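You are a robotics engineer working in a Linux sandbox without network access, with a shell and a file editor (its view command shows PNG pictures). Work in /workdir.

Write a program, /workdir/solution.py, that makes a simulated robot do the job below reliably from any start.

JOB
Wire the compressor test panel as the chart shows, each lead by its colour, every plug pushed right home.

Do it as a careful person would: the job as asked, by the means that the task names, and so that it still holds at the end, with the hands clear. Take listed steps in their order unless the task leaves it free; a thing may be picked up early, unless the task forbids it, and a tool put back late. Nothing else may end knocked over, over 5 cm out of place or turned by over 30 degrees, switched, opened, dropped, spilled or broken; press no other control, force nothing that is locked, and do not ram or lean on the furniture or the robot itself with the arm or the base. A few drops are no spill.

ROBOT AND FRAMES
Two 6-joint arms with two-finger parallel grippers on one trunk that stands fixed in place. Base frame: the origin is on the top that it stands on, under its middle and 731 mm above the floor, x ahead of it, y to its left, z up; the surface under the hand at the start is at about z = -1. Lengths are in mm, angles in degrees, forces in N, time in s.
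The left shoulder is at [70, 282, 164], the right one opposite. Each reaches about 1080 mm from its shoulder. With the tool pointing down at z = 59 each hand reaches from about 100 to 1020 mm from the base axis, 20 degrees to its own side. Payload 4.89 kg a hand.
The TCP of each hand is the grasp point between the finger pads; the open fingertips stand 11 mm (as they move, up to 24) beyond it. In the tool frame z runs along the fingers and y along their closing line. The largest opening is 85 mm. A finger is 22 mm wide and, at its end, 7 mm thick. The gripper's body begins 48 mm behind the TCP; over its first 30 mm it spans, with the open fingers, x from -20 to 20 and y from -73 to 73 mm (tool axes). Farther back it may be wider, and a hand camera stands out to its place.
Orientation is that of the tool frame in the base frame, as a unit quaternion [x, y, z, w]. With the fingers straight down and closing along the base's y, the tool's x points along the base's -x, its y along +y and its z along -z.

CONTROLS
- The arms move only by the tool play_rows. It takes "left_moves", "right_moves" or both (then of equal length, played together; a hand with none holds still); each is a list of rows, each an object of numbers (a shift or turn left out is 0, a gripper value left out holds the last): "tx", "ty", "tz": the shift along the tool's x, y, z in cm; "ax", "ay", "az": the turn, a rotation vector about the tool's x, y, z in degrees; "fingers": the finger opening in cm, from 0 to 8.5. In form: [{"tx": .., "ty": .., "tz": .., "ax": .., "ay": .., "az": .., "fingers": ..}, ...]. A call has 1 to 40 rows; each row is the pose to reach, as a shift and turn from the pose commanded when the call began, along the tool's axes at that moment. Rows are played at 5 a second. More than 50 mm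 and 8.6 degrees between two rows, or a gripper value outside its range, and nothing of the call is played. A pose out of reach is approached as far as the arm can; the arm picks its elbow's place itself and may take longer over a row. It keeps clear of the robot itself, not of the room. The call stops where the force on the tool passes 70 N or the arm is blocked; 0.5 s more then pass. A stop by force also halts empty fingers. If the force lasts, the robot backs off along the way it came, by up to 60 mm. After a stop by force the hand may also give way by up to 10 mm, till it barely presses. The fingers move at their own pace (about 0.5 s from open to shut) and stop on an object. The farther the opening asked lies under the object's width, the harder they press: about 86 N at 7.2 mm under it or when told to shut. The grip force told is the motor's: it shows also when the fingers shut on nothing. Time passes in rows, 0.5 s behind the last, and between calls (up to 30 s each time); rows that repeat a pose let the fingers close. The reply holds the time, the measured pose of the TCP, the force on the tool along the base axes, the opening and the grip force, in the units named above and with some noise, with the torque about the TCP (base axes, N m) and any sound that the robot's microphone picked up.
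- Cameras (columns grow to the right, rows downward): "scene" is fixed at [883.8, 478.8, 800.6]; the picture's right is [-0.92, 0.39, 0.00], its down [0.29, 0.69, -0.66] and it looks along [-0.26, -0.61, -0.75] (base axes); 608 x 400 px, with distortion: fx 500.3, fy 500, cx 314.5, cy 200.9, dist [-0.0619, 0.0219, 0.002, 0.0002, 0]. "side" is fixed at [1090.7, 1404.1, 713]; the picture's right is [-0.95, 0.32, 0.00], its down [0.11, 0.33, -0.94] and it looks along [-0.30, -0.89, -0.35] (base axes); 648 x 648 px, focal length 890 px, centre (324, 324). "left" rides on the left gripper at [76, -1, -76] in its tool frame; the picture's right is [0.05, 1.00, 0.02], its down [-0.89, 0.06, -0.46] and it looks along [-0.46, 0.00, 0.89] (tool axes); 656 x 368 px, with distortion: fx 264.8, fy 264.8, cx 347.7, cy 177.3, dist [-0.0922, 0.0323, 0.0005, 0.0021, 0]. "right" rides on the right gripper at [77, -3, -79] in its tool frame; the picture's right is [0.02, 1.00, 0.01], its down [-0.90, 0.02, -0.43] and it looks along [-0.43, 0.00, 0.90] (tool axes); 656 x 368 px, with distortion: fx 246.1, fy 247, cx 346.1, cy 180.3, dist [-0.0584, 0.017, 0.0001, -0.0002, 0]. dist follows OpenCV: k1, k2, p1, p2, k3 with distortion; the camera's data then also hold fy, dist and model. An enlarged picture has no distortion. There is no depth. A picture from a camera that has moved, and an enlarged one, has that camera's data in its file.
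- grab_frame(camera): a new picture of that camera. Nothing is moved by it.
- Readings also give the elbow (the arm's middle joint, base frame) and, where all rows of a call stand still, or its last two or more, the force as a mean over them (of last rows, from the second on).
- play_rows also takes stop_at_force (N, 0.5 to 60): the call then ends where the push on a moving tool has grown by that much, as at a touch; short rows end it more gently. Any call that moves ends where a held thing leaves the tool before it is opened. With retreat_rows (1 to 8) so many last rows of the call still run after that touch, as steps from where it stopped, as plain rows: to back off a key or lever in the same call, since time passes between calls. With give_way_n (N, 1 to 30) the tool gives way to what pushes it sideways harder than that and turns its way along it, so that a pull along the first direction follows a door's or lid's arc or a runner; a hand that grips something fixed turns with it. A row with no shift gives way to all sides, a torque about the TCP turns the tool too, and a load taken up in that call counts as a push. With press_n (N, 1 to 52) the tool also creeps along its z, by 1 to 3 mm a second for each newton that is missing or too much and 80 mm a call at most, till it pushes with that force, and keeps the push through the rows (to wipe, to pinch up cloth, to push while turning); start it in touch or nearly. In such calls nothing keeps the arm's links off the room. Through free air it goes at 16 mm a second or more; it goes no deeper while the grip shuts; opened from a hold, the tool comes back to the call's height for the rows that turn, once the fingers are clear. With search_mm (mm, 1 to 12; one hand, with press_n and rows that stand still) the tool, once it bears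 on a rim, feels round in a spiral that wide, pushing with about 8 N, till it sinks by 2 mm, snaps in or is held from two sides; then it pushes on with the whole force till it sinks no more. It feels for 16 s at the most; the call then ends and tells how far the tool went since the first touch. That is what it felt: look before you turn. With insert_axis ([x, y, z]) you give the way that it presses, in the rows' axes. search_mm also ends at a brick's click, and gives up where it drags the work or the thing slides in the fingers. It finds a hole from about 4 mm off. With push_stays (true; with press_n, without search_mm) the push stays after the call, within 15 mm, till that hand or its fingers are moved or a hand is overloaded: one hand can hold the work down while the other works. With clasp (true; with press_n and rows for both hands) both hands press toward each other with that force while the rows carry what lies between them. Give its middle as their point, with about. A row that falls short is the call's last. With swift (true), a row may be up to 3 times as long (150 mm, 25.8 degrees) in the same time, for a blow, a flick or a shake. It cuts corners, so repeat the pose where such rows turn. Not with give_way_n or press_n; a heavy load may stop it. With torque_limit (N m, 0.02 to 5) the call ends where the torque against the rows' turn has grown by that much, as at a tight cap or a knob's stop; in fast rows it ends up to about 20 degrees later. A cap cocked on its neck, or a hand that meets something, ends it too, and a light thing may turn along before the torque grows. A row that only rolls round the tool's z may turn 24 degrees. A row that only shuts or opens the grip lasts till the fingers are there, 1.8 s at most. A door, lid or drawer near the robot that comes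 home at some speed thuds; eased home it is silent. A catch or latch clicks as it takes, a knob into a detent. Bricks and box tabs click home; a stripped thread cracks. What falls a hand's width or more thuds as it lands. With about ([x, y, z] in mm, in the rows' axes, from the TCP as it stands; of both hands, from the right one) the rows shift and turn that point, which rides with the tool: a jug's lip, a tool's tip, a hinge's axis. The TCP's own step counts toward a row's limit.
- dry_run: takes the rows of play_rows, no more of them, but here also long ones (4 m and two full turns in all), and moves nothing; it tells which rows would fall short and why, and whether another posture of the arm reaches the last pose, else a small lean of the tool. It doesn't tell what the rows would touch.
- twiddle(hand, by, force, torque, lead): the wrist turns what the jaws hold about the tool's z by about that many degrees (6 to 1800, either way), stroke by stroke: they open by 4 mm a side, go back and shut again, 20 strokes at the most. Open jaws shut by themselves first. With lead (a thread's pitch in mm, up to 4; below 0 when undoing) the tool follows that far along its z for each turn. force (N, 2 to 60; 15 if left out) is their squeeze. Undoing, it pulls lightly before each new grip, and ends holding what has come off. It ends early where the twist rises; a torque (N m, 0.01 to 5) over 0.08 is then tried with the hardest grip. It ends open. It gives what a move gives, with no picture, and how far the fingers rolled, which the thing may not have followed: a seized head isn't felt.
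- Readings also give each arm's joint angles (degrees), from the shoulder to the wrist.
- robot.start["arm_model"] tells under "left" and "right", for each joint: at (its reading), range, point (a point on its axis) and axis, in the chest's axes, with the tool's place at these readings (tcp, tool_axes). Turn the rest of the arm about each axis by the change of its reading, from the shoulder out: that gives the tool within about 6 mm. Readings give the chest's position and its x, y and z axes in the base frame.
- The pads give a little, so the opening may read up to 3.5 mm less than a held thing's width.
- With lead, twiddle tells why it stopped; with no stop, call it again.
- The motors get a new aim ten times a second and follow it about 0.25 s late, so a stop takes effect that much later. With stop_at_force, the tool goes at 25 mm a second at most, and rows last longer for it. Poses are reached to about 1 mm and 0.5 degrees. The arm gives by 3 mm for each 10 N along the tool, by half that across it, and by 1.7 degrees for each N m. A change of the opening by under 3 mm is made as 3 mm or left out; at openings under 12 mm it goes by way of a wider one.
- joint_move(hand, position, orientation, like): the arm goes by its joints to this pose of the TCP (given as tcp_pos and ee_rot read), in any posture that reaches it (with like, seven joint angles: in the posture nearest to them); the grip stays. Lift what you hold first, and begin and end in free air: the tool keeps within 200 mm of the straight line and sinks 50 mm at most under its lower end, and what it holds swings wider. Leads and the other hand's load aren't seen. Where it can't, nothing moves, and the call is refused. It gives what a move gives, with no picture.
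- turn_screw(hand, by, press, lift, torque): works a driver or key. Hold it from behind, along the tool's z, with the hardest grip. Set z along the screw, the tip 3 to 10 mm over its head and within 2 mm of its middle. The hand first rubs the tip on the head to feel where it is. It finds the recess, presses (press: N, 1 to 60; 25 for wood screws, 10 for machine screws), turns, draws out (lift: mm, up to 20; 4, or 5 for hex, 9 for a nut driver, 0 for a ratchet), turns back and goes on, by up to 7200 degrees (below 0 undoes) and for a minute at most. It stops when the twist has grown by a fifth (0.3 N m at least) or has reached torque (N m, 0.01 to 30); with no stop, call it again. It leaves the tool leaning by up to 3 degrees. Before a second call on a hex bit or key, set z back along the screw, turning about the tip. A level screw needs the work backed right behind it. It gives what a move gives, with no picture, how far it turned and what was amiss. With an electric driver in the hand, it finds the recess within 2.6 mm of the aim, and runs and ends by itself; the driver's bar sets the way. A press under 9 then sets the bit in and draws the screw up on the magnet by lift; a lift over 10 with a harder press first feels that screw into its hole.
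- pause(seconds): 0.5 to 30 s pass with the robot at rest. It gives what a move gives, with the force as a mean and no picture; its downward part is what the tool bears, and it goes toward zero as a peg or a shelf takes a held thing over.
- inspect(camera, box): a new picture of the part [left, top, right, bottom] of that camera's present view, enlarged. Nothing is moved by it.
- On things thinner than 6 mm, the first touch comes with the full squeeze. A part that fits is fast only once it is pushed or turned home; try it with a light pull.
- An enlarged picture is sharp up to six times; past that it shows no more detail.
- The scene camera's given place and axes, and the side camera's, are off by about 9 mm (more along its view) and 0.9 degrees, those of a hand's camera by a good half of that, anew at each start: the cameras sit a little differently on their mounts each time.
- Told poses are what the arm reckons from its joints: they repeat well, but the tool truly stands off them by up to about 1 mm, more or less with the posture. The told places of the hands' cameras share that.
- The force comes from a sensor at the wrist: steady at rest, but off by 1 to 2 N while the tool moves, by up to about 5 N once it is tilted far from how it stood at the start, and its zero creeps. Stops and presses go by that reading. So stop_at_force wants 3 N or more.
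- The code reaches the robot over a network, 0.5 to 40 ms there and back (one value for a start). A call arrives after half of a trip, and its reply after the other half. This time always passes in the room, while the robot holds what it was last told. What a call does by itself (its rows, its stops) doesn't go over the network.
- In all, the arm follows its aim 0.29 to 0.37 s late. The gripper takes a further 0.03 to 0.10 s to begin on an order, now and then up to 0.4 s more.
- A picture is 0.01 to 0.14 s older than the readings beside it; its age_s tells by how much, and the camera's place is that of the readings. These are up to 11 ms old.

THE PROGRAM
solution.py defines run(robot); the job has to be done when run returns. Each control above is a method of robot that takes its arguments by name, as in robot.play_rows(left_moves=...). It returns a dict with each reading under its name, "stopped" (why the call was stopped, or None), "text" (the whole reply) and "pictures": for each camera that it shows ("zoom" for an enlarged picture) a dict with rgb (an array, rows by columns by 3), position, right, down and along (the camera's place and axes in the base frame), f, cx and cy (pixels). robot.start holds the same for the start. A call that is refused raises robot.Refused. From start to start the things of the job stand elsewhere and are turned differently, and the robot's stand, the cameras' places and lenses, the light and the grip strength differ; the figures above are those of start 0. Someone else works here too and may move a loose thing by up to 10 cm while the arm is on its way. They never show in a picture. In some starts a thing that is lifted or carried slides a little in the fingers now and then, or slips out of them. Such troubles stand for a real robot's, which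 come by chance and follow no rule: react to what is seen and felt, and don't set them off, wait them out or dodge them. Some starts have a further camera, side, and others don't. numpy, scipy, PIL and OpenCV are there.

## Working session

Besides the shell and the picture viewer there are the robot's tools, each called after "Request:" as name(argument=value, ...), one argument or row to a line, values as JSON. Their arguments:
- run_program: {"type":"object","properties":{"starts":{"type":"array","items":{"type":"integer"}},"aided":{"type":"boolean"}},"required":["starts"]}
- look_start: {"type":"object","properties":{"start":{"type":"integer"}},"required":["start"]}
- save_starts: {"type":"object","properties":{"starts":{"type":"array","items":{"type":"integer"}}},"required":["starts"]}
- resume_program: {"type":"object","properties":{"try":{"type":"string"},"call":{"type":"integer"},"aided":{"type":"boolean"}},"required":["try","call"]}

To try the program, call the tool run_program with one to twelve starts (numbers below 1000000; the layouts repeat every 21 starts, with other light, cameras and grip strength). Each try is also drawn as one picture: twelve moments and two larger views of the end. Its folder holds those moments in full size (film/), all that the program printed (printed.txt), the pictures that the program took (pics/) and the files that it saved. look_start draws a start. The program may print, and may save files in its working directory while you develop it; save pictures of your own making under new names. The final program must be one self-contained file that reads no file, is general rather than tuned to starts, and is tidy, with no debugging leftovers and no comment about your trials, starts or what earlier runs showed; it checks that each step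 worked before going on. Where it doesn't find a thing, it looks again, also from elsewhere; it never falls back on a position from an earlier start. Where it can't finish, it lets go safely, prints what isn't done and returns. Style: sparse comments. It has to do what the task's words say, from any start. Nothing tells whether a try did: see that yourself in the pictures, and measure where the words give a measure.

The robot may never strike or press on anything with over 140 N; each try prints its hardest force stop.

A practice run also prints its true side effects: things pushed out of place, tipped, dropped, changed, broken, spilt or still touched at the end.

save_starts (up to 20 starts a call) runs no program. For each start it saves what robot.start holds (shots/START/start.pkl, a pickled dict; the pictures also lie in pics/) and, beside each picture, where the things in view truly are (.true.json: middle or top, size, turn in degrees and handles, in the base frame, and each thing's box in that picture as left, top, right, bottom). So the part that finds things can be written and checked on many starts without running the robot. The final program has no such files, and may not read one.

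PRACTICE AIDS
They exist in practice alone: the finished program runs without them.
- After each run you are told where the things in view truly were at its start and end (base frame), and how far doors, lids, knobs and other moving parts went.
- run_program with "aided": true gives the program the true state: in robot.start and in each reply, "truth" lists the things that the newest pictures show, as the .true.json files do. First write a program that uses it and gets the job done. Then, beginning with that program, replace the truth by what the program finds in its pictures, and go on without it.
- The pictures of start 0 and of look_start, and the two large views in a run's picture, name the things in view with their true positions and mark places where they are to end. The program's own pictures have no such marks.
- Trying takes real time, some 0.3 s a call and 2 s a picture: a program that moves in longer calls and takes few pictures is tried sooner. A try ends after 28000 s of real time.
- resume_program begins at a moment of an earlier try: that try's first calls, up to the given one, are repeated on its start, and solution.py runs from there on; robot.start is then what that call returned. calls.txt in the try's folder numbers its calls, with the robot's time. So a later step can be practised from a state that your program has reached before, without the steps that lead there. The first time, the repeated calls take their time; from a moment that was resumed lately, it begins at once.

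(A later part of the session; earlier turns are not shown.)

```bash
cd /workdir && wc -l src/* && cat build.sh && cat src/05_debug.txt && cat src/10_core.py
```

```text
   17 src/05_debug.txt
  132 src/10_core.py
  188 src/20_marks.py
  107 src/30_arm.py
  222 src/40_rig.py
  288 src/50_plugs.py
  166 src/60_setup.py
  146 src/70_work.py
  441 src/80_job.py
 1707 total
#!/bin/bash
# build.sh dev [extra files] | final
cd /workdir
if [ "$1" = final ]; then cat src/[1-9]*.py | grep -v '#D$' > solution.py
else shift; cat src/[1-9]*.py src/05_debug.txt "$@" > solution.py; fi
python -c "import ast;ast.parse(open('solution.py').read())" && wc -l solution.py
import pickle, time
_T0 = time.time(); _RIG = [None]; _N = [0]
np.set_printoptions(suppress=True, precision=2, linewidth=200)
def log(*a):
    with open('log.txt', 'a') as f:
        print(_RIG[0] and _RIG[0].state['time'], round(time.time() - _T0), *[round(float(x), 2) if isinstance(x, (float, np.floating)) else x for x in a], file=f)
def _pk(p):
    if isinstance(p, Picture):
        return dict({k: v for k, v in vars(p).items() if k in ('camera', 'fix', 'told_eye', 'told_axes', 'focal', 'centre', 'dist', 'size', 'truth', 'tool')}, PIC=1, rgb=cv2.imencode('.png', p.rgb.astype(np.uint8), [cv2.IMWRITE_PNG_COMPRESSION, 1])[1], usable=cv2.imencode('.png', p.usable)[1])
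    if isinstance(p, (list, tuple)): return [_pk(x) for x in p]
    if isinstance(p, Plug): return dict(vars(p))
    return p
def dump(name, **k):
    _N[0] += 1; r = _RIG[0]
    k = {a: _pk(b) for a, b in k.items()}
    k.setdefault('panel', r.panel.vector()); k.setdefault('chart', r.chart.vector()); k['aim'] = dict(r.aim); k['time'] = r.state['time']; k['measured'] = {h: r.measured(h) for h in HANDS}
    pickle.dump(k, open('d%03d_%s.pkl' % (_N[0], name), 'wb'))
"""Wire the compressor test panel as its chart shows.

One hand holds the loose panel down while the other pushes each plug home.
Lengths are in mm and angles in degrees. Drawings of the panel and the plugs
are in their own units; the scale is measured.
"""
import itertools
from collections import Counter, namedtuple

import cv2
import numpy as np
from scipy.optimize import least_squares, linear_sum_assignment
from scipy.spatial.transform import Rotation

HANDS = ("left", "right")
OTHER = {"left": "right", "right": "left"}
SIDE = {"left": 1, "right": -1}
COLOURS = ("black", "red", "yellow", "blue", "white")
UP = np.array([0.0, 0.0, 1.0])
DOWN = np.diag([-1.0, 1.0, -1.0])
FINGERTIP = 24.0


class Failed(Exception):
    pass


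# ---------------------------------------------------------------- geometry

def rot(axis, angle):
    return Rotation.from_euler(axis, angle, degrees=True).as_matrix()


def turn(vector):
    matrices = Rotation.from_rotvec(np.reshape(vector, (-1, 3)), degrees=True).as_matrix()
    return matrices.reshape(*np.shape(vector), 3)


def rotvec(matrix):
    return Rotation.from_matrix(matrix).as_rotvec(degrees=True)


def norm(v):
    return np.linalg.norm(v, axis=-1)


def unit(v):
    return v / np.maximum(norm(v), 1e-9)[..., None]


def wrap(angle):
    return (angle + 180) % 360 - 180


def blur(image, sigma):
    return cv2.GaussianBlur(image, (0, 0), sigma)


class Frame:
    """Place, heading and scale of a thing that stands level."""

    def __init__(self, origin, yaw, scale=1.0):
        self.origin = np.array(origin, float)
        self.yaw, self.scale = float(yaw), float(scale)
        c, s = np.cos(np.radians(yaw)), np.sin(np.radians(yaw))
        self.axes = np.array([[c, -s, 0], [s, c, 0], [0, 0, 1]])

    def at(self, mm):
        return self.origin + np.asarray(mm, float) @ self.axes.T

    def drawn(self, units):
        return self.at(np.asarray(units, float) * self.scale)

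    def local(self, points):
        return (points - self.origin) @ self.axes

    def vector(self):
        return np.r_[self.origin, self.yaw, self.scale]

    @staticmethod
    def of(vector):
        return Frame(vector[:3], vector[3], vector[4])


class Picture:
    """A picture and its camera; fix is the mount's error, refined in place."""

    def __init__(self, data, camera, fix):
        self.camera, self.fix = camera, fix
        self.rgb = np.asarray(data["rgb"]).astype(np.float32)
        self.told_eye = np.array(data["position"], float)
        axes = np.stack([data["right"], data["down"], data["along"]], 1)
        self.told_axes = Rotation.from_matrix(axes).as_matrix()
        self.focal = np.array([data["f"], data.get("fy", data["f"])])
        self.centre = np.array([data["cx"], data["cy"]])
        self.dist = data.get("dist")
        self.size = np.array(self.rgb.shape[1::-1])
        self.usable = np.ones(self.rgb.shape[:2], np.uint8)

    def pose(self, fix=None):
        fix = self.fix if fix is None else fix
        return (self.told_eye + self.told_axes @ fix[:3],
                self.told_axes @ cv2.Rodrigues(np.radians(fix[3:]))[0])

    def lens(self, q):
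        depth = np.maximum(q[..., 2], 1.0)
        x, y = q[..., 0] / depth, q[..., 1] / depth
        if self.dist is not None:
            k1, k2, p1, p2 = (float(k) for k in self.dist[:4])
            x, y = np.clip(x, -3, 3), np.clip(y, -3, 3)
            r = x * x + y * y
            gain = 1 + k1 * r + k2 * r * r
            x, y = (x * gain + 2 * p1 * x * y + p2 * (r + 2 * x * x),
                    y * gain + 2 * p2 * x * y + p1 * (r + 2 * y * y))
        return np.stack([x, y], -1) * self.focal + self.centre

    def project(self, points, fix=None):
        eye, axes = self.pose(fix)
        return self.lens((points - eye) @ axes)

    def sample(self, points, image=None):
        """Values at a grid of points, and where they are in view."""
        where = self.project(points).astype(np.float32)
        values = cv2.remap(self.rgb if image is None else image, where, None,
                           cv2.INTER_LINEAR, borderMode=cv2.BORDER_REPLICATE)
        return values, cv2.remap(self.usable, where, None, cv2.INTER_NEAREST) > 0


def grid(centre, across, down, columns, rows):
    u = np.arange(columns) - (columns - 1) / 2
    v = np.arange(rows) - (rows - 1) / 2
    return centre + u[None, :, None] * across + v[:, None, None] * down
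```

```bash
cd /workdir && cat src/30_arm.py src/40_rig.py
```

```text
# ------------------------------------------------------------ arm geometry
# A pose is (x, y, z, yaw, lean about base x, lean about base y).

FINGER_BALLS = np.array([(0, side * y, z, radius) for side in (-1, 1) for y, z, radius in
                         ((7, 12, 15), (9, -8, 16), (20, -30, 21), (43, -62, 24), (12, -70, 30))], float)
HAND_BALLS = np.array([(85, 0, -103, 25), (52, 0, -118, 15), (-42, 0, -103, 26), (0, 0, -120, 43),
                       (0, 0, -155, 43), (0, 0, -190, 43), (0, 0, -228, 45), (0, 0, -262, 45),
                       *FINGER_BALLS])


def tool_axes(poses):
    zero = np.zeros_like(poses[..., 0])
    lean = turn(np.stack([poses[..., 4], poses[..., 5], zero], -1))
    return lean @ turn(np.stack([zero, zero, poses[..., 3]], -1)) @ DOWN


def pose_of(position, axes):
    pivot = np.cross(-UP, axes[..., 2])
    lean = unit(pivot) * np.degrees(np.arctan2(norm(pivot), -axes[..., 2, 2]))[..., None]
    spin = turn(-lean) @ axes @ DOWN
    yaw = np.degrees(np.arctan2(spin[..., 1, :1], spin[..., 0, :1]))
    return np.concatenate([position, yaw, lean[..., :2]], -1)


class Arm:
    """Where the links are for given tool poses, elbow up and wrist forward."""

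    def __init__(self, hand, start):
        model = start["arm_model"][hand]
        points = np.array(model["point"], float)
        self.side = SIDE[hand]
        inward = -self.side * np.array(model["axis"][1])
        offsets = (points - points[0]) @ inward
        flat = points - offsets[:, None] * inward
        self.base = points[0] + start["chest position"]
        self.shoulder_in, self.forearm_in, self.wrist_in = offsets[[1, 3, 5]]
        self.upper, self.fore = norm(flat[3] - flat[1]), norm(flat[4] - flat[3])
        self.link, self.tool = np.abs(np.array(model["axis"][5:7]) @ (model["tcp"] - points[5]))

    def posture(self, poses):
        """Ball centres and radii, whether each pose is in reach, and the wrist's roll."""
        axes = tool_axes(poses)
        pointing = axes[:, :, 2]
        wrist = poses[:, :3] - self.tool * pointing
        out = wrist - self.base
        radius = np.maximum(norm(out[:, :2]), self.wrist_in + 1)
        heading = np.arctan2(out[:, 1], out[:, 0]) + self.side * np.arcsin(self.wrist_in / radius)
        ahead = np.stack([np.cos(heading), np.sin(heading), 0 * heading], 1)
        leftward = np.cross(UP, ahead)
        inward = -self.side * leftward
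        hinge = np.cross(pointing, leftward)
        second = wrist - self.link * unit(hinge)
        first = second - (self.wrist_in - self.forearm_in) * inward
        run, rise = np.sum((first - self.base) * ahead, 1), first[:, 2] - self.base[2]
        span = np.hypot(run, rise)
        bend = (self.upper ** 2 + span ** 2 - self.fore ** 2) / (2 * self.upper * span)
        raised = np.arctan2(rise, run) + np.arccos(np.clip(bend, -1, 1))
        upper = self.upper * (np.cos(raised)[:, None] * ahead + np.sin(raised)[:, None] * UP)
        shoulder = self.base + self.shoulder_in * inward
        elbow = self.base + upper + self.forearm_in * inward
        links = [(shoulder, shoulder + 0.3 * upper, 7, 61), (shoulder + 0.38 * upper, shoulder + upper, 9, 57),
                 (self.base + 0 * inward, shoulder + 15 * inward, 4, 62),
                 (elbow, shoulder + upper + 15 * inward, 4, 68), (elbow, first, 10, 46),
                 (first - 15 * inward, second, 4, 48), (second - 15 * unit(hinge), wrist, 3, 46)]
        balls = [a[:, None] + np.linspace(0, 1, n)[:, None] * (b - a)[:, None] for a, b, n, _ in links]
        balls.append(poses[:, None, :3] + np.einsum("nij,kj->nki", axes, HAND_BALLS[:, :3]))
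        radii = np.concatenate([np.full(n, r) for *_, n, r in links] + [HAND_BALLS[:, 3]])
        sideways = axes[:, :, 1]
        roll = np.degrees(np.arctan2(-np.sum(sideways * hinge, 1), np.sum(sideways * leftward, 1)))
        reachable = ((span > 170) & (span < self.upper + self.fore - 22) & (norm(hinge) > 0.5)
                     & (radius > self.wrist_in + 90) & (raised < np.radians(140)))
        return np.concatenate(balls, 1), radii, reachable, roll


def finger_outline(opening):
    """Points on the fingers and their links, in the tool's frame."""
    heights, points = (0, 6, 12, 40, 47, 92), []
    for height in np.linspace(0, 92, 20):
        half = opening / 2 + np.interp(height, heights, (7, 7, 14, 14, 29, 55))
        for y in np.linspace(-half, half, 7):
            x = 11 if height < 40 else 17.5 if height > 62 and abs(y) < 26 else 13.5
            points += [(x, y, FINGERTIP - height), (-x, y, FINGERTIP - height)]
    return np.array(points)


def finger_soles(opening):
    """Points on the sides of the fingers that meet things on the way down, tips first."""
    profile = ((0.5, 0), (2.7, 0), (4.9, 0), (7, 0), (9.5, 8), (12, 10), (14, 12),
               (4, 25), (14, 25), (4, 40), (14, 40), (21, 44), (29, 47))
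    return np.array([(x, side * (opening / 2 + y), FINGERTIP - height) for y, height in profile
                     for x in np.linspace(-11, 11, 7) for side in (-1, 1)])


def box_distance(points, low, high):
    return norm(np.maximum(np.maximum(np.subtract(low, points), points - np.array(high)), 0))


def panel_distance(points, panel):
    return panel.scale * box_distance(panel.local(points) / panel.scale, (-62, -164, -60), (0, 164, PANEL_TOP))


def chart_distance(points, chart):
    sheet = chart.local(points) @ np.stack([CHART_DOWN, ACROSS, np.cross(CHART_DOWN, ACROSS)], 1)
    size = np.array([CHART_LENGTH, CHART_HALF, 0]) * chart.scale
    return box_distance(sheet, (0, -size[1], -4), size)


# ----------------------------------------------------------------- motion

def stepped(start, waypoints, stride=45.0, spin=7.5):
    """Poses, or pairs of them, from start through the waypoints, no more than a row apart."""
    poses = []
    for a, b in zip([start, *waypoints], waypoints):
        size = max(norm((b - a)[..., :3]).max() / stride, norm((b - a)[..., 3:]).max() / spin)
        for count in itertools.count(max(1, int(np.ceil(size)))):
            leg = np.linspace(a, b, count + 1)
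            axes = tool_axes(leg)
            if np.sum(axes[1:] * axes[:-1], (-1, -2)).min() > 1 + 2 * np.cos(np.radians(8.3)):
                break
        poses.append(leg[1:])
    return np.concatenate(poses)


def padded(poses, total):
    return np.asarray(poses)[np.minimum(np.arange(total), len(poses) - 1)]


def crowding(gap, least):
    return np.where(gap > least, np.maximum(40 - gap, 0) ** 2 / 10, np.inf)


class Rig:
    """The robot, its cameras and the things that its arms must keep off."""

    def __init__(self, robot):
        self.robot, self.state = robot, robot.start
        self.arms = {hand: Arm(hand, robot.start) for hand in HANDS}
        self.fix = {camera: np.zeros(6) for camera in robot.start["pictures"]}
        self.first = {camera: Picture(data, camera, self.fix[camera])
                      for camera, data in robot.start["pictures"].items()}
        self.fixed_cameras = [camera for camera in self.first if camera not in HANDS]
        self.aim = {hand: self.measured(hand) for hand in HANDS}
        self.mount = {}
        for hand in HANDS:
            axes, picture = tool_axes(self.aim[hand]), self.first[hand]
            self.mount[hand] = ((picture.told_eye - self.aim[hand][:3]) @ axes, axes.T @ picture.told_axes)
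        self.panel = self.chart = None
        self.sounds = []
        _RIG[0] = self  #D

    def unwound(self, hand, poses):
        """The poses with their yaw counted the way the wrist can turn."""
        result = np.array(poses, float).reshape(-1, 6)
        roll = self.arms[hand].posture(result)[3]
        result[:, 3] = roll + wrap(result[:, 3] - roll)
        return result.reshape(np.shape(poses))

    def measured(self, hand):
        axes = Rotation.from_quat(self.state[hand + "_ee_rot"]).as_matrix()
        return self.unwound(hand, pose_of(self.state[hand + "_tcp_pos"], axes))

    def force(self, hand):
        return np.array(self.state[hand + "_ft_force"], float)

    def opening(self, hand):
        return self.state[hand + "_gripper_width"]

    def room(self, hand, poses):
        """Clearance of the arm from chart, panel and table; below 0 out of reach."""
        balls, radii, reachable, roll = self.arms[hand].posture(np.atleast_2d(poses))
        gap = chart_distance(balls, self.chart) - radii
        height = balls[..., 2] - self.panel.drawn(UP * PANEL_FOOT)[2]
        near = 4 * (np.minimum(panel_distance(balls, self.panel), height) - radii)
        near[:, -len(FINGER_BALLS):] = np.inf
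        return np.where(reachable & (np.abs(roll) < 170), np.minimum(gap, near).min(1), -500.0)

    def apart(self, hand, poses, other_poses):
        """Clearance between the arms, pose by pose."""
        a, ra = self.arms[hand].posture(np.atleast_2d(poses))[:2]
        b, rb = self.arms[OTHER[hand]].posture(np.atleast_2d(other_poses))[:2]
        squared = (np.sum(a * a, 2)[:, :, None] + np.sum(b * b, 2)[:, None]
                   - 2 * a @ b.transpose(0, 2, 1))
        return (np.sqrt(np.maximum(squared, 0)) - ra[:, None] - rb).min((1, 2))

    def choose(self, hand, poses, costs, others=(), least=6.0, least_apart=12.0):
        """Index and cost of the cheapest pose that leaves room, or (None, inf)."""
        poses = np.array(poses)
        costs = costs + crowding(self.room(hand, poses), least)
        best = (None, np.inf)
        for batch in np.array_split(np.argsort(costs), len(poses) // 80 + 1):
            if costs[batch[0]] >= best[1]:
                break
            total = costs[batch] + sum(crowding(self.apart(hand, poses[batch], other), least_apart)
                                       for other in others)
            if total.min() < best[1]:
                best = (batch[total.argmin()], total.min())
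        return best

    def play(self, rows, fingers=None, **options):
        """Play one pose a row for each hand; returns why it stopped, or None."""
        count = max(len(poses) for poses in rows.values())
        rows = {hand: padded(poses, count) for hand, poses in rows.items()}
        swing = max(norm(poses[:, 3:] - self.aim[hand][3:]).max() for hand, poses in rows.items())
        chunk = 40 if swing < 150 else 20
        for first in range(0, count, chunk):
            moves = {}
            for hand, poses in rows.items():
                part, axes = poses[first:first + chunk], tool_axes(self.aim[hand])
                values = np.c_[(part[:, :3] - self.aim[hand][:3]) @ axes / 10,
                               rotvec(axes.T @ tool_axes(part))]
                if hand in (fingers or {}):
                    values = np.c_[values, np.broadcast_to(fingers[hand], count)[first:first + chunk] / 10]
                moves[hand + "_moves"] = [dict(zip(("tx", "ty", "tz", "ax", "ay", "az", "fingers"), row))
                                          for row in values.round(4).tolist()]
            self.state = self.robot.play_rows(**moves, **options)
            self.sounds += [line for line in self.state["text"].splitlines() if line.startswith("heard")]
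            stopped = self.state["stopped"]
            odd = [l for l in self.state["text"].splitlines() if not l.startswith(('time', 'left_', 'right_', 'chest', 'left joints', 'right joints', 'truth', 'stops so far'))]  #D
            if odd: log('  ::', *[l[:260] for l in odd])  #D
            for hand, poses in rows.items():
                self.track(hand, poses[first:first + chunk][-1], stopped or "press_n" in options)
            if stopped:
                return stopped
        return None

    def track(self, hand, asked, cut_short):
        measured = self.measured(hand)
        off = measured - asked
        strayed = norm(self.force(hand)) < 3.5 and (norm(off[:3]) > 1.5 or norm(off[3:]) > 0.9)
        self.aim[hand] = measured if cut_short or strayed else asked

    def settle(self, hand):
        """Count further moves from where the hand has come to rest in free air."""
        self.aim[hand] = self.measured(hand)

    def move(self, hand, *waypoints, fingers=None, stride=45.0, rest=0, **options):
        """Move one hand straight through the waypoints."""
        poses = stepped(self.aim[hand], self.unwound(hand, waypoints), stride)
        return self.play({hand: padded(poses, len(poses) + rest)},
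                         None if fingers is None else {hand: fingers}, **options)

    def clearances(self, pairs):
        left, right = pairs[:, 0], pairs[:, 1]
        return np.min([self.room("left", left), self.room("right", right), self.apart("left", left, right)], 1)

    def find_way(self, start, goal, freedom):
        """Pairs of poses that lead both arms from start to goal, searched from both ends."""
        needed = np.minimum([15, 15, 20], self.clearances(np.array([start, goal])) - 3)

        def free(a, b):
            return np.all(self.clearances(stepped(a, [b], 30)) >= needed)

        if free(start, goal):
            return [goal]
        trees, random = ([[start]], [[goal]]), np.random.default_rng(0)
        for attempt in range(900):
            own, others = trees[attempt % 2], trees[1 - attempt % 2]
            path = own[int(len(own) * random.random() ** 3)]
            step = random.normal(size=(2, 6)) * [60, 60, 50, 25, 12, 12] * freedom * min(0.5 + attempt / 100, 1.3)
            via = path[-1] + step + (others[0][0] - path[-1]) * random.random((2, 6)) ** 2
            via[:, 2] = np.maximum(via[:, 2], np.minimum(start[:, 2], goal[:, 2]) + 20 * freedom[:, 0])
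            via = np.where(random.random((2, 1)) < 0.25, path[-1], via)
            if free(path[-1], via):
                own.append(path + [via])
                nearest = min(others, key=lambda other: norm(other[-1] - via).sum())
                for other in (others[0], nearest):
                    if free(via, other[-1]):
                        return (own[-1] + other[::-1])[::-1 if attempt % 2 else 1][1:]
        raise Failed("no free way for the arms")

    def travel(self, ways, fingers=None, rest=1, carrying=None):
        """Move the hands through free air, from waypoint to waypoint together."""
        count = max(len(way) for way in ways.values())
        goals = np.stack([padded(self.unwound(hand, ways.get(hand, [self.aim[hand]])), count)
                          for hand in HANDS], 1)
        freedom = np.array([[0.3 if hand == carrying else 1.0] for hand in HANDS])
        way = [np.array([self.aim[hand] for hand in HANDS])]
        for goal in goals:
            way += self.find_way(way[-1], goal, freedom)
        rows = stepped(way[0], way[1:])
        if len(way) > count + 1 or self.clearances(rows).min() < 3: log('  way', len(way) - 1 - count, len(rows), self.clearances(rows))  #D
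        return self.play(dict(zip(HANDS, padded(rows, len(rows) + rest).swapaxes(0, 1))), fingers)

    def camera_poses(self, hand, eyes, targets, yaws):
        """Tool poses that put the hand's camera at eyes, with targets seen above the fingers."""
        offset, mount = self.mount[hand]
        level = turn(np.outer(yaws, UP)) @ DOWN
        sight, wanted = level @ mount @ unit(np.array([0, -0.15, 1.0])), unit(targets - eyes)
        angles = np.degrees(np.arccos(np.clip(np.sum(sight * wanted, 1), -1, 1)))
        axes = turn(unit(np.cross(sight, wanted)) * angles[:, None]) @ level
        return pose_of(eyes - axes @ offset, axes)

    def shoot(self, camera, points=None):
        """A new picture, enlarged to the points if they are given and in view."""
        box = None if points is None else self.box_round(camera, np.array(points))
        reply = self.robot.inspect(camera=camera, box=box) if box else self.robot.grab_frame(camera=camera)
        picture = Picture(reply["pictures"]["zoom" if box else camera], camera, self.fix[camera])
        picture.truth = reply.get('truth')  #D
        if camera in HANDS:
            self.mask_fingers(picture)
        return picture

    def box_round(self, camera, points):
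        lens = self.first[camera]
        eye, axes = lens.told_eye, lens.told_axes
        if camera in HANDS:
            pose = self.measured(camera)
            offset, mount = self.mount[camera]
            axes = tool_axes(pose) @ mount
            eye = pose[:3] + tool_axes(pose) @ offset + axes @ self.fix[camera][:3]
        pixels = np.clip(lens.lens((points - eye) @ axes), 0, lens.size)
        low, high = pixels.min(0), pixels.max(0)
        if np.any(high - low < 4):
            return None
        half = lens.size * np.clip(np.max((high - low) / lens.size), 1 / 6, 1) / 2
        middle = np.clip((low + high) / 2, half, lens.size - half)
        return [int(v) for v in (*(middle - half), *(middle + half))]

    def mask_fingers(self, picture):
        pose, inner = self.measured(picture.camera), self.opening(picture.camera) / 2 - 4
        tip = FINGERTIP + 4 - 13 * (self.opening(picture.camera) / 85) ** 3
        for side in (-1, 1):
            for outline in ([(inner, tip), (inner + 24, tip), (inner + 24, -20), (inner, -20)],
                            [(inner - 5, -8), (inner + 30, -8), (85, -50), (0, -50)]):
                corners = np.array([(x, side * y, z) for x in (-17, 17) for y, z in outline])
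                pixels = picture.project(pose[:3] + corners @ tool_axes(pose).T)
                cv2.fillConvexPoly(picture.usable, cv2.convexHull(pixels.astype(np.int32)), 0)
```

```bash
cd /workdir && cat src/20_marks.py src/60_setup.py
```

```text
# ------------------------------------------------- the panel and the chart
# Panel frame: origin amid the sockets, x out of their face, y along the row.
# Chart frame: origin amid its top edge, x toward the reader.

TERMINALS = ("C", "R", "S", "T1", "T2A", "T2B", "HERM", "COM", "FAN", "M")
BLOCKS = ("COMPRESSOR", "CONTACTOR", "CAPACITOR", "FAN")
SOCKET_Y = np.array([-150, -122, -94, -50, -22, 6, 50, 78, 106, 150.0])
BLOCK_Y = np.array([-122, -22, 78, 150.0])
PANEL_TOP, PANEL_FOOT = 25.8, -34.0
BOARD_HALF, BOARD_THICKNESS = 203.0, 11.0
CHART_DOWN = rot("y", -30) @ -UP
CHART_HALF, CHART_LENGTH, CHART_PITCH = 210.0, 306.0, 1.182
ACROSS, OUT = np.array([0.0, 1.0, 0.0]), np.array([1.0, 0.0, 0.0])
LETTER_WIDTHS = {"I": 28, "F": 61, "L": 61, "T": 61, "E": 67, "P": 67, "S": 67,
                 "G": 78, "O": 78, "M": 83, "W": 94, "1": 56, "2": 56}


def lettering(text):
    cells = []
    for letter in text:
        sheet = np.zeros((160, 160), np.uint8)
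        cv2.putText(sheet, letter, (20, 120), cv2.FONT_HERSHEY_SIMPLEX, 2.7, 255, 12,
                    cv2.LINE_AA)
        x, y, w, h = cv2.boundingRect(sheet)
        gap = 1 if letter in "ATW" else 5
        size = (LETTER_WIDTHS.get(letter, 72) - 2 * gap, 70)
        glyph = cv2.resize(sheet[y:y + h, x:x + w], size, interpolation=cv2.INTER_AREA)
        cells.append(np.pad(glyph, ((0, 0), (gap, gap))))
    return np.hstack(cells).astype(np.float32) / 255


def socket_ring():
    r = np.hypot(*np.mgrid[-45:46, -45:46]) / 10
    return np.exp(-((r - 3.1) / 0.3) ** 2).astype(np.float32)


def detail(image, sigma):
    """Fine structure of a grey image, with its contrast evened out."""
    image = blur(image, sigma)
    band = image - blur(image, 2.5 * sigma)
    return band / np.sqrt(blur(band * band, 5 * sigma) + 4.0)


class Mark:
    """Something printed on a flat face."""

    def __init__(self, ink, centre, down, width, height, step=None):
        self.ink, self.centre, self.down = ink, np.array(centre, float), down
        self.size = np.array([width, height])
        self.step = step or height / 24
        self.shape = np.ceil(self.size / self.step).astype(int) + 6
        self.template = detail(self.paint(self.centre, self.step, self.shape), 1.2)

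    def paint(self, centre, step, shape):
        zoom = self.size / step / self.ink.shape[::-1]
        offset = np.array([ACROSS, self.down]) @ (self.centre - centre) / step
        shift = offset + (np.array(shape) - 1) / 2 - zoom * (np.array(self.ink.shape[::-1]) - 1) / 2
        return 150 * cv2.warpAffine(blur(self.ink, 0.4 / zoom[1]),
                                    np.c_[np.diag(zoom), shift], tuple(shape))

    def find(self, picture, frame, reach):
        """Pixel of the mark within reach of where the frame puts it, or None."""
        centre, step = frame.drawn(self.centre), self.step * frame.scale
        across, down = frame.axes @ ACROSS, frame.axes @ self.down
        sight = picture.pose()[0] - centre
        facing = unit(sight) @ np.cross(down, across)
        pixel = picture.project(centre)
        if (facing < 0.35 or norm(sight) / picture.focal[0] > 3.5 * step
                or np.any(np.abs(pixel - picture.size / 2) > picture.size * 0.6)):
            return None
        slack = int(reach / step) + 2
        patch, seen = picture.sample(
            grid(centre, across * step, down * step, *(self.shape + 2 * slack)))
        match = cv2.matchTemplate(detail(patch.min(2), 1.2) * seen, self.template,
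                                  cv2.TM_CCOEFF_NORMED)
        _, best, _, (u, v) = cv2.minMaxLoc(match)
        if (best < 0.55 or min(u, v) == 0 or max(u, v) == 2 * slack
                or not seen[v:v + self.shape[1], u:u + self.shape[0]].all()):
            return None
        du, dv = ((a - c) / (2 * (a + c - 2 * b) - 1e-9)
                  for a, b, c in (match[v, u - 1:u + 2], match[v - 1:v + 2, u]))
        return picture.project(centre + step * (across * (u + du - slack) + down * (v + dv - slack)))


def panel_labels():
    names = zip(BLOCKS, BLOCK_Y - 0.2, itertools.repeat(-24.1),
                (69, 69, 69.3, 20.8), (7.8, 9.1, 9.7, 10.1))
    terminals = zip(TERMINALS, (-147.9, -121.9, -96.2, -48.5, -22.1, 3.8, 52, 77.8, 103.7, 149.8),
                    itertools.repeat(-11.1),
                    (10.4, 10.2, 9.3, 13.7, 21.7, 21.6, 20.7, 21.6, 21.4, 9.5),
                    (10.6, 10.8, 10.4, 10.8, 9.2, 9.1, 5.8, 7.6, 8.7, 10.9))
    return [Mark(lettering(text) * (1 if y < -80 else -1), (x, y, PANEL_TOP), OUT, w, h)
            for text, y, x, w, h in (*names, *terminals)]


def chart_labels():
    title = zip(("TEST", "PANEL", "WIRING"), (-150.6, -45.5, 80.1), itertools.repeat(21.1),
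                (84.6, 108.4, 121.8), itertools.repeat(23.3))
    names = zip(BLOCKS, BLOCK_Y * CHART_PITCH, itertools.repeat(62.2),
                (93.5, 93, 92.5, 28.5), (9.5, 10.9, 11.8, 9.9))
    terminals = zip(TERMINALS, SOCKET_Y * CHART_PITCH, itertools.repeat(91.7),
                    (19.9, 19.5, 17.4, 25.6, 30, 28.9, 29, 29.3, 28.7, 21.4),
                    (18.2, 18.5, 18, 18.3, 11.3, 11, 7.2, 9.3, 10.2, 18.4))
    return [Mark(-lettering(text), ACROSS * y + CHART_DOWN * v, CHART_DOWN, w, h, 0.8)
            for text, y, v, w, h in (*title, *names, *terminals)]


PANEL_LABELS, CHART_LABELS = panel_labels(), chart_labels()
SOCKETS = [Mark(socket_ring(), (0, y, 0), -UP, 9.1, 9.1, 0.16) for y in SOCKET_Y]


def find_board(pictures):
    """Rough frame of the panel, from the green board in front of it."""
    step, cells = 6.0, 200
    total, weight = np.zeros((2, cells, cells), np.float32)
    middle = np.array([500.0, 0.0, 8.0])
    for picture in pictures:
        rgb, seen = picture.sample(grid(middle, ACROSS * step, OUT * step, cells, cells))
        log = np.log(rgb + 12)
        green = log[..., 1] - 0.65 * log[..., 0] - 0.35 * log[..., 2]
        if seen.any():
            total += np.clip(green - np.median(green[seen]), 0, 0.2) * seen * 5
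            weight += seen
    green = total / np.maximum(weight, 1)
    best = (0.0, None)
    for yaw in range(-60, 76, 3):
        spin = cv2.getRotationMatrix2D(((cells - 1) / 2,) * 2, -yaw, 1)
        level = cv2.warpAffine(green, spin, (cells, cells))
        inner, outer = (cv2.boxFilter(level, -1, size, normalize=False) for size in ((77, 39), (93, 55)))
        _, score, _, (u, v) = cv2.minMaxLoc((2 * inner - outer) / (77 * 39))
        if score > best[0]:
            offset = (np.array([v, u]) - (cells - 1) / 2) * step
            best = (score, Frame(Frame(middle, yaw).at([offset[0] - 125, offset[1], 40]), yaw, 1.17))
    return best[1] if best[0] > 0.2 else None


def sweep(picture, marks, guesses, step, reach):
    """The guess under which the marks match best, shifted to that match."""
    down = marks[0].down
    flat = np.array([[ACROSS @ m.centre, down @ m.centre] for m in marks])
    half = np.array([m.size / 2 for m in marks])
    low, high = (flat - half).min(0), (flat + half).max(0)
    centre = marks[0].centre + ((low + high) / 2 - flat[0]) @ np.array([ACROSS, down])
    shape = ((high - low) / step).astype(int) + 4
    template = detail(sum(m.paint(centre, step, shape) for m in marks), 1.0)
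    slack = (np.array(reach) / step).astype(int)
    grey = picture.rgb.mean(2)
    best = (-1.0, None)
    for frame in guesses:
        axes = np.array([ACROSS, down]) @ frame.axes.T * step * frame.scale
        patch, seen = picture.sample(grid(frame.drawn(centre), *axes, *(shape + 2 * slack)), grey)
        match = cv2.matchTemplate(detail(patch, 1.0) * seen, template, cv2.TM_CCORR)
        _, score, _, where = cv2.minMaxLoc(match / np.sum(template ** 2))
        if score > best[0]:
            best = (score, Frame(frame.origin + (where - slack) @ axes, frame.yaw, frame.scale))
    return best


def sightings(picture, marks, frame, reach):
    found = [(m.centre, m.find(picture, frame, reach)) for m in marks]
    found = [pair for pair in found if pair[1] is not None]
    return (picture, np.reshape([p for p, _ in found], (-1, 3)),
            np.reshape([q for _, q in found], (-1, 2)))


def misses(sighting, frame, fix=None):
    """How far, in mm, the marks were seen from where the frame puts them."""
    picture, marks, pixels = sighting
    points = frame.drawn(marks)
    size = norm(points - picture.told_eye)[:, None] / picture.focal[0]
    return ((picture.project(points, fix) - pixels) * size).ravel()


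def fit_frame(pictures, marks, frame, doubt, reaches):
    """Frame refined from the marks, and the number of them that agree with it."""
    prior, agreeing = frame.vector(), 0
    for reach in reaches:
        seen = [sightings(picture, marks, frame, reach) for picture in pictures]

        def residuals(v):
            return np.concatenate([misses(s, Frame.of(v)) / 0.4 for s in seen] + [(v - prior) / doubt])

        fit = least_squares(residuals, frame.vector(), loss="soft_l1", x_scale=[1, 1, 1, 0.5, 0.01])
        frame = Frame.of(fit.x)
        agreeing = int(np.sum(norm(fit.fun[:-5].reshape(-1, 2)) < 4))
    return frame, agreeing


# ------------------------------------------------------- getting bearings

PANEL_DOUBT = np.array([30, 30, 15, 10, 0.1])
CHART_DOUBT = np.array([40, 40, 15, 10, 0.008])
MOUNT_DOUBT = np.array([4, 4, 4, 0.5, 0.5, 0.5])
OVERHEAD = ((70, 110, 290), (75, 60, -35), 0)
ASIDE = ((70, 260, 190), (-10, 90, 20), -65)
FACING = ((170, 170, 170), (-20, 80, 20), -155)
READING = ((110, 150, 250), (-240, 40, 130), -160)
INKS = np.array([(0.35, 0.35, 0.37), (1.07, 0.44, 0.49), (1.15, 1.14, 0.56),
                 (0.39, 0.68, 1.2), (1.22, 1.3, 1.42)])


def chart_corners(chart):
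    return chart.drawn([ACROSS * y + CHART_DOWN * v for y in (-220, 220) for v in (-5, 150)])


def panel_corners(panel, low, high):
    return panel.drawn([(x, y, z) for x, z in ((-40, PANEL_TOP), (5, -12)) for y in (low, high)])


def locate_chart(pictures, panel):
    guesses = [Frame(panel.at([x, 0, 215]), panel.yaw + yaw)
               for x in range(-420, -140, 25) for yaw in range(-24, 25, 6)]
    _, chart = max((sweep(p, CHART_LABELS, guesses, 2.5, (220, 35)) for p in pictures),
                   key=lambda match: match[0])
    fits = [fit_frame([p], CHART_LABELS, chart, CHART_DOUBT, (22, 8)) for p in pictures]
    chart, agreeing = max(fits, key=lambda fit: fit[1])
    return chart if agreeing >= 6 else None


def locate_panel(pictures, guess, scales):
    guesses = [Frame(guess.origin, guess.yaw + yaw, scale)
               for yaw in np.arange(-15, 15.1, 1.5) for scale in scales]
    score, panel = max((sweep(p, PANEL_LABELS, guesses, 1.3, (110, 100)) for p in pictures),
                       key=lambda match: match[0])
    return panel if score > 0.25 else None


def wire_ink(picture, frame, terminal):
    """Colour of the wire under a terminal's dot against the paper; None if it is hidden."""
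    middle = frame.drawn(ACROSS * SOCKET_Y[terminal] * CHART_PITCH + CHART_DOWN * 127)
    patch, seen = picture.sample(grid(middle, frame.axes @ ACROSS, frame.axes @ CHART_DOWN, 25, 45))
    profile = np.median(patch[-18:-4], 0)
    paper = np.linspace(profile[:4].mean(0), profile[-4:].mean(0), 25) + 1
    inks = profile / paper
    column = 8 + int(np.argmax(np.convolve(norm(inks - 1), np.ones(5), "same")[8:17]))
    dot = patch[3:11, column - 2:column + 3].mean((1, 2)).min() / paper.mean()
    even = norm(inks[np.abs(np.arange(25) - column) > 5] - 1).max() < 0.25
    return inks[column - 1:column + 2].mean(0) if seen.all() and even and dot < 0.8 else None


def read_chart(pictures, chart):
    """The colour of the wire that leaves each terminal, or None if unsure."""
    fits = [fit_frame([picture], CHART_LABELS, chart, CHART_DOUBT, (22, 6)) for picture in pictures]
    wiring = []
    for terminal in range(len(TERMINALS)):
        inks = [wire_ink(picture, frame, terminal)
                for picture, (frame, agreeing) in zip(pictures, fits) if agreeing >= 6]
        votes = sum(np.exp(-(norm(ink - INKS) / 0.3) ** 2) for ink in inks if ink is not None)
        if np.max(votes) < 0.1:
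            return None
        wiring.append(COLOURS[np.argmax(votes)])
    return wiring if all(wiring.count(colour) in (0, 2) for colour in COLOURS) else None


def calibrate(rig, panel_views, chart_views):
    """Fit the panel, the chart and the cameras' mounts to pictures from several sides."""
    cameras = list(rig.fix)
    prior = np.r_[rig.panel.vector(), rig.chart.vector(), np.zeros(6 * len(cameras))]
    doubt = np.concatenate([PANEL_DOUBT, CHART_DOUBT]
                           + [MOUNT_DOUBT * (1 if camera in HANDS else 2) for camera in cameras])
    for marks, reach in ((PANEL_LABELS, 14), (PANEL_LABELS + SOCKETS, 5)):
        seen = [(0, sightings(p, marks, rig.panel, reach * (1 if p.camera in HANDS else 2)))
                for p in panel_views]
        seen += [(1, sightings(p, CHART_LABELS, rig.chart, 2.5 * reach)) for p in chart_views]

        def residuals(v):
            frames, fix = (Frame.of(v[:5]), Frame.of(v[5:10])), dict(zip(cameras, v[10:].reshape(-1, 6)))
            return np.concatenate([misses(s, frames[k], fix[s[0].camera]) / (0.4, 1.2)[k] for k, s in seen]
                                  + [(v - prior) / doubt])

        start = np.concatenate([rig.panel.vector(), rig.chart.vector(), *rig.fix.values()])
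        fit = least_squares(residuals, start, loss="soft_l1", x_scale=doubt, max_nfev=40)
        rig.panel, rig.chart = Frame.of(fit.x[:5]), Frame.of(fit.x[5:10])
        for camera, fix in zip(cameras, fit.x[10:].reshape(-1, 6)):
            rig.fix[camera][:] = fix
    errors = {hand: np.concatenate([misses(s, rig.panel) for k, s in seen if not k and s[0].camera == hand])
              for hand in HANDS}
    return all(np.sum(norm(e.reshape(-1, 2)) < 1.5) >= max(12, 0.35 * len(e)) for e in errors.values())


def take_posts(rig, post, leftward=0):
    """Bring both cameras near (eye, target, yaw), given in the panel's frame for the left one."""
    chosen = {}
    shifts = np.array(list(itertools.product((0, -40, -80, -130, -180, 50), (0, -40, 40, 90, -90),
                                             (0, 50, 100), (0, 25, -25))))
    for hand in ("right", "left"):
        mirror = np.array([1, SIDE[hand], 1])
        (eye, target), yaw = post[:2] + ACROSS * leftward * (hand == "left"), post[2]
        poses = rig.camera_poses(hand, rig.panel.at((eye + shifts[:, :3]) * mirror),
                                 rig.panel.at((target + shifts[:, :3] * ACROSS / 2) * mirror),
                                 rig.panel.yaw + SIDE[hand] * (yaw + shifts[:, 3]))
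        best, _ = rig.choose(hand, poses, norm(shifts * [0.2, 0.2, 0.2, 1.5]), chosen.values(), -10, 30)
        if best is None:
            raise Failed(f"no place to look from for the {hand} hand")
        chosen[hand] = poses[best]
    rig.travel({hand: [pose] for hand, pose in chosen.items()}, dict.fromkeys(HANDS, 0), rest=2)


def draw_back(rig):
    """Lift both hands toward their shoulders, which tips the arms away from the work."""
    rows = {}
    for hand in HANDS:
        pose = rig.aim[hand]
        out = pose[:2] - rig.arms[hand].base[:2]
        rise = max(380 - pose[2], 50)
        back = unit(out) * np.clip(norm(out) - 420, 0, 150)
        rows[hand] = stepped(pose, [pose + np.r_[-back * 0.4, rise * 0.8, 0, 0, 0],
                                    pose + np.r_[-back, rise, 0, 0, 0]])
    rig.play(rows)


def first_bearings(rig):
    """Rough places of the panel and the chart, from the fixed cameras; returns the chart's pictures."""
    pictures = [rig.first["scene"]]
    for last_try in (False, True):
        rig.panel = find_board(pictures)
        if rig.panel:
            guess = Frame(rig.panel.at([-270, 0, 215]), rig.panel.yaw, 1.5)
            views = [rig.shoot(camera, chart_corners(guess)) for camera in rig.fixed_cameras]
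            rig.chart = locate_chart(views, rig.panel)
            if rig.chart:
                return views
        if last_try:
            raise Failed("the panel and its chart were not found")
        draw_back(rig)
        pictures = [rig.shoot(camera) for camera in rig.first]


def get_bearings(rig):
    """Find the panel and the chart exactly, calibrate the cameras and read the chart."""
    chart_views = first_bearings(rig)
    log('rough', rig.panel.vector(), rig.chart.vector())  #D
    for _ in range(2):
        panel_views = []
        for post in (OVERHEAD, ASIDE, FACING):
            take_posts(rig, post)
            if post is OVERHEAD:
                rig.panel = locate_panel([rig.shoot(hand) for hand in HANDS], rig.panel,
                                         np.arange(1.0, 1.36, 0.025)) or rig.panel
            panel_views += [rig.shoot(hand, panel_corners(rig.panel, *SIDE[hand] * np.array(span)))
                            for hand in HANDS for span in ((15, 175), (-100, 40))]
        take_posts(rig, READING)
        panel_views.append(rig.shoot("scene", panel_corners(rig.panel, -200, 200)))
        fresh = [rig.shoot(camera, chart_corners(rig.chart)) for camera in ("scene", *HANDS)]
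        rig.chart = locate_chart(fresh, rig.panel) or rig.chart
        dump('setup', cal=panel_views, cp=chart_views + fresh, panel=rig.panel.vector(), chart=rig.chart.vector())  #D
        calibrated = calibrate(rig, panel_views, fresh)
        wiring = read_chart(chart_views + fresh, rig.chart)
        log('cal', calibrated, rig.panel.vector(), rig.chart.vector(), wiring)  #D
        if calibrated and wiring:
            return wiring
    raise Failed("the chart could not be read" if calibrated else "the panel could not be measured")
```

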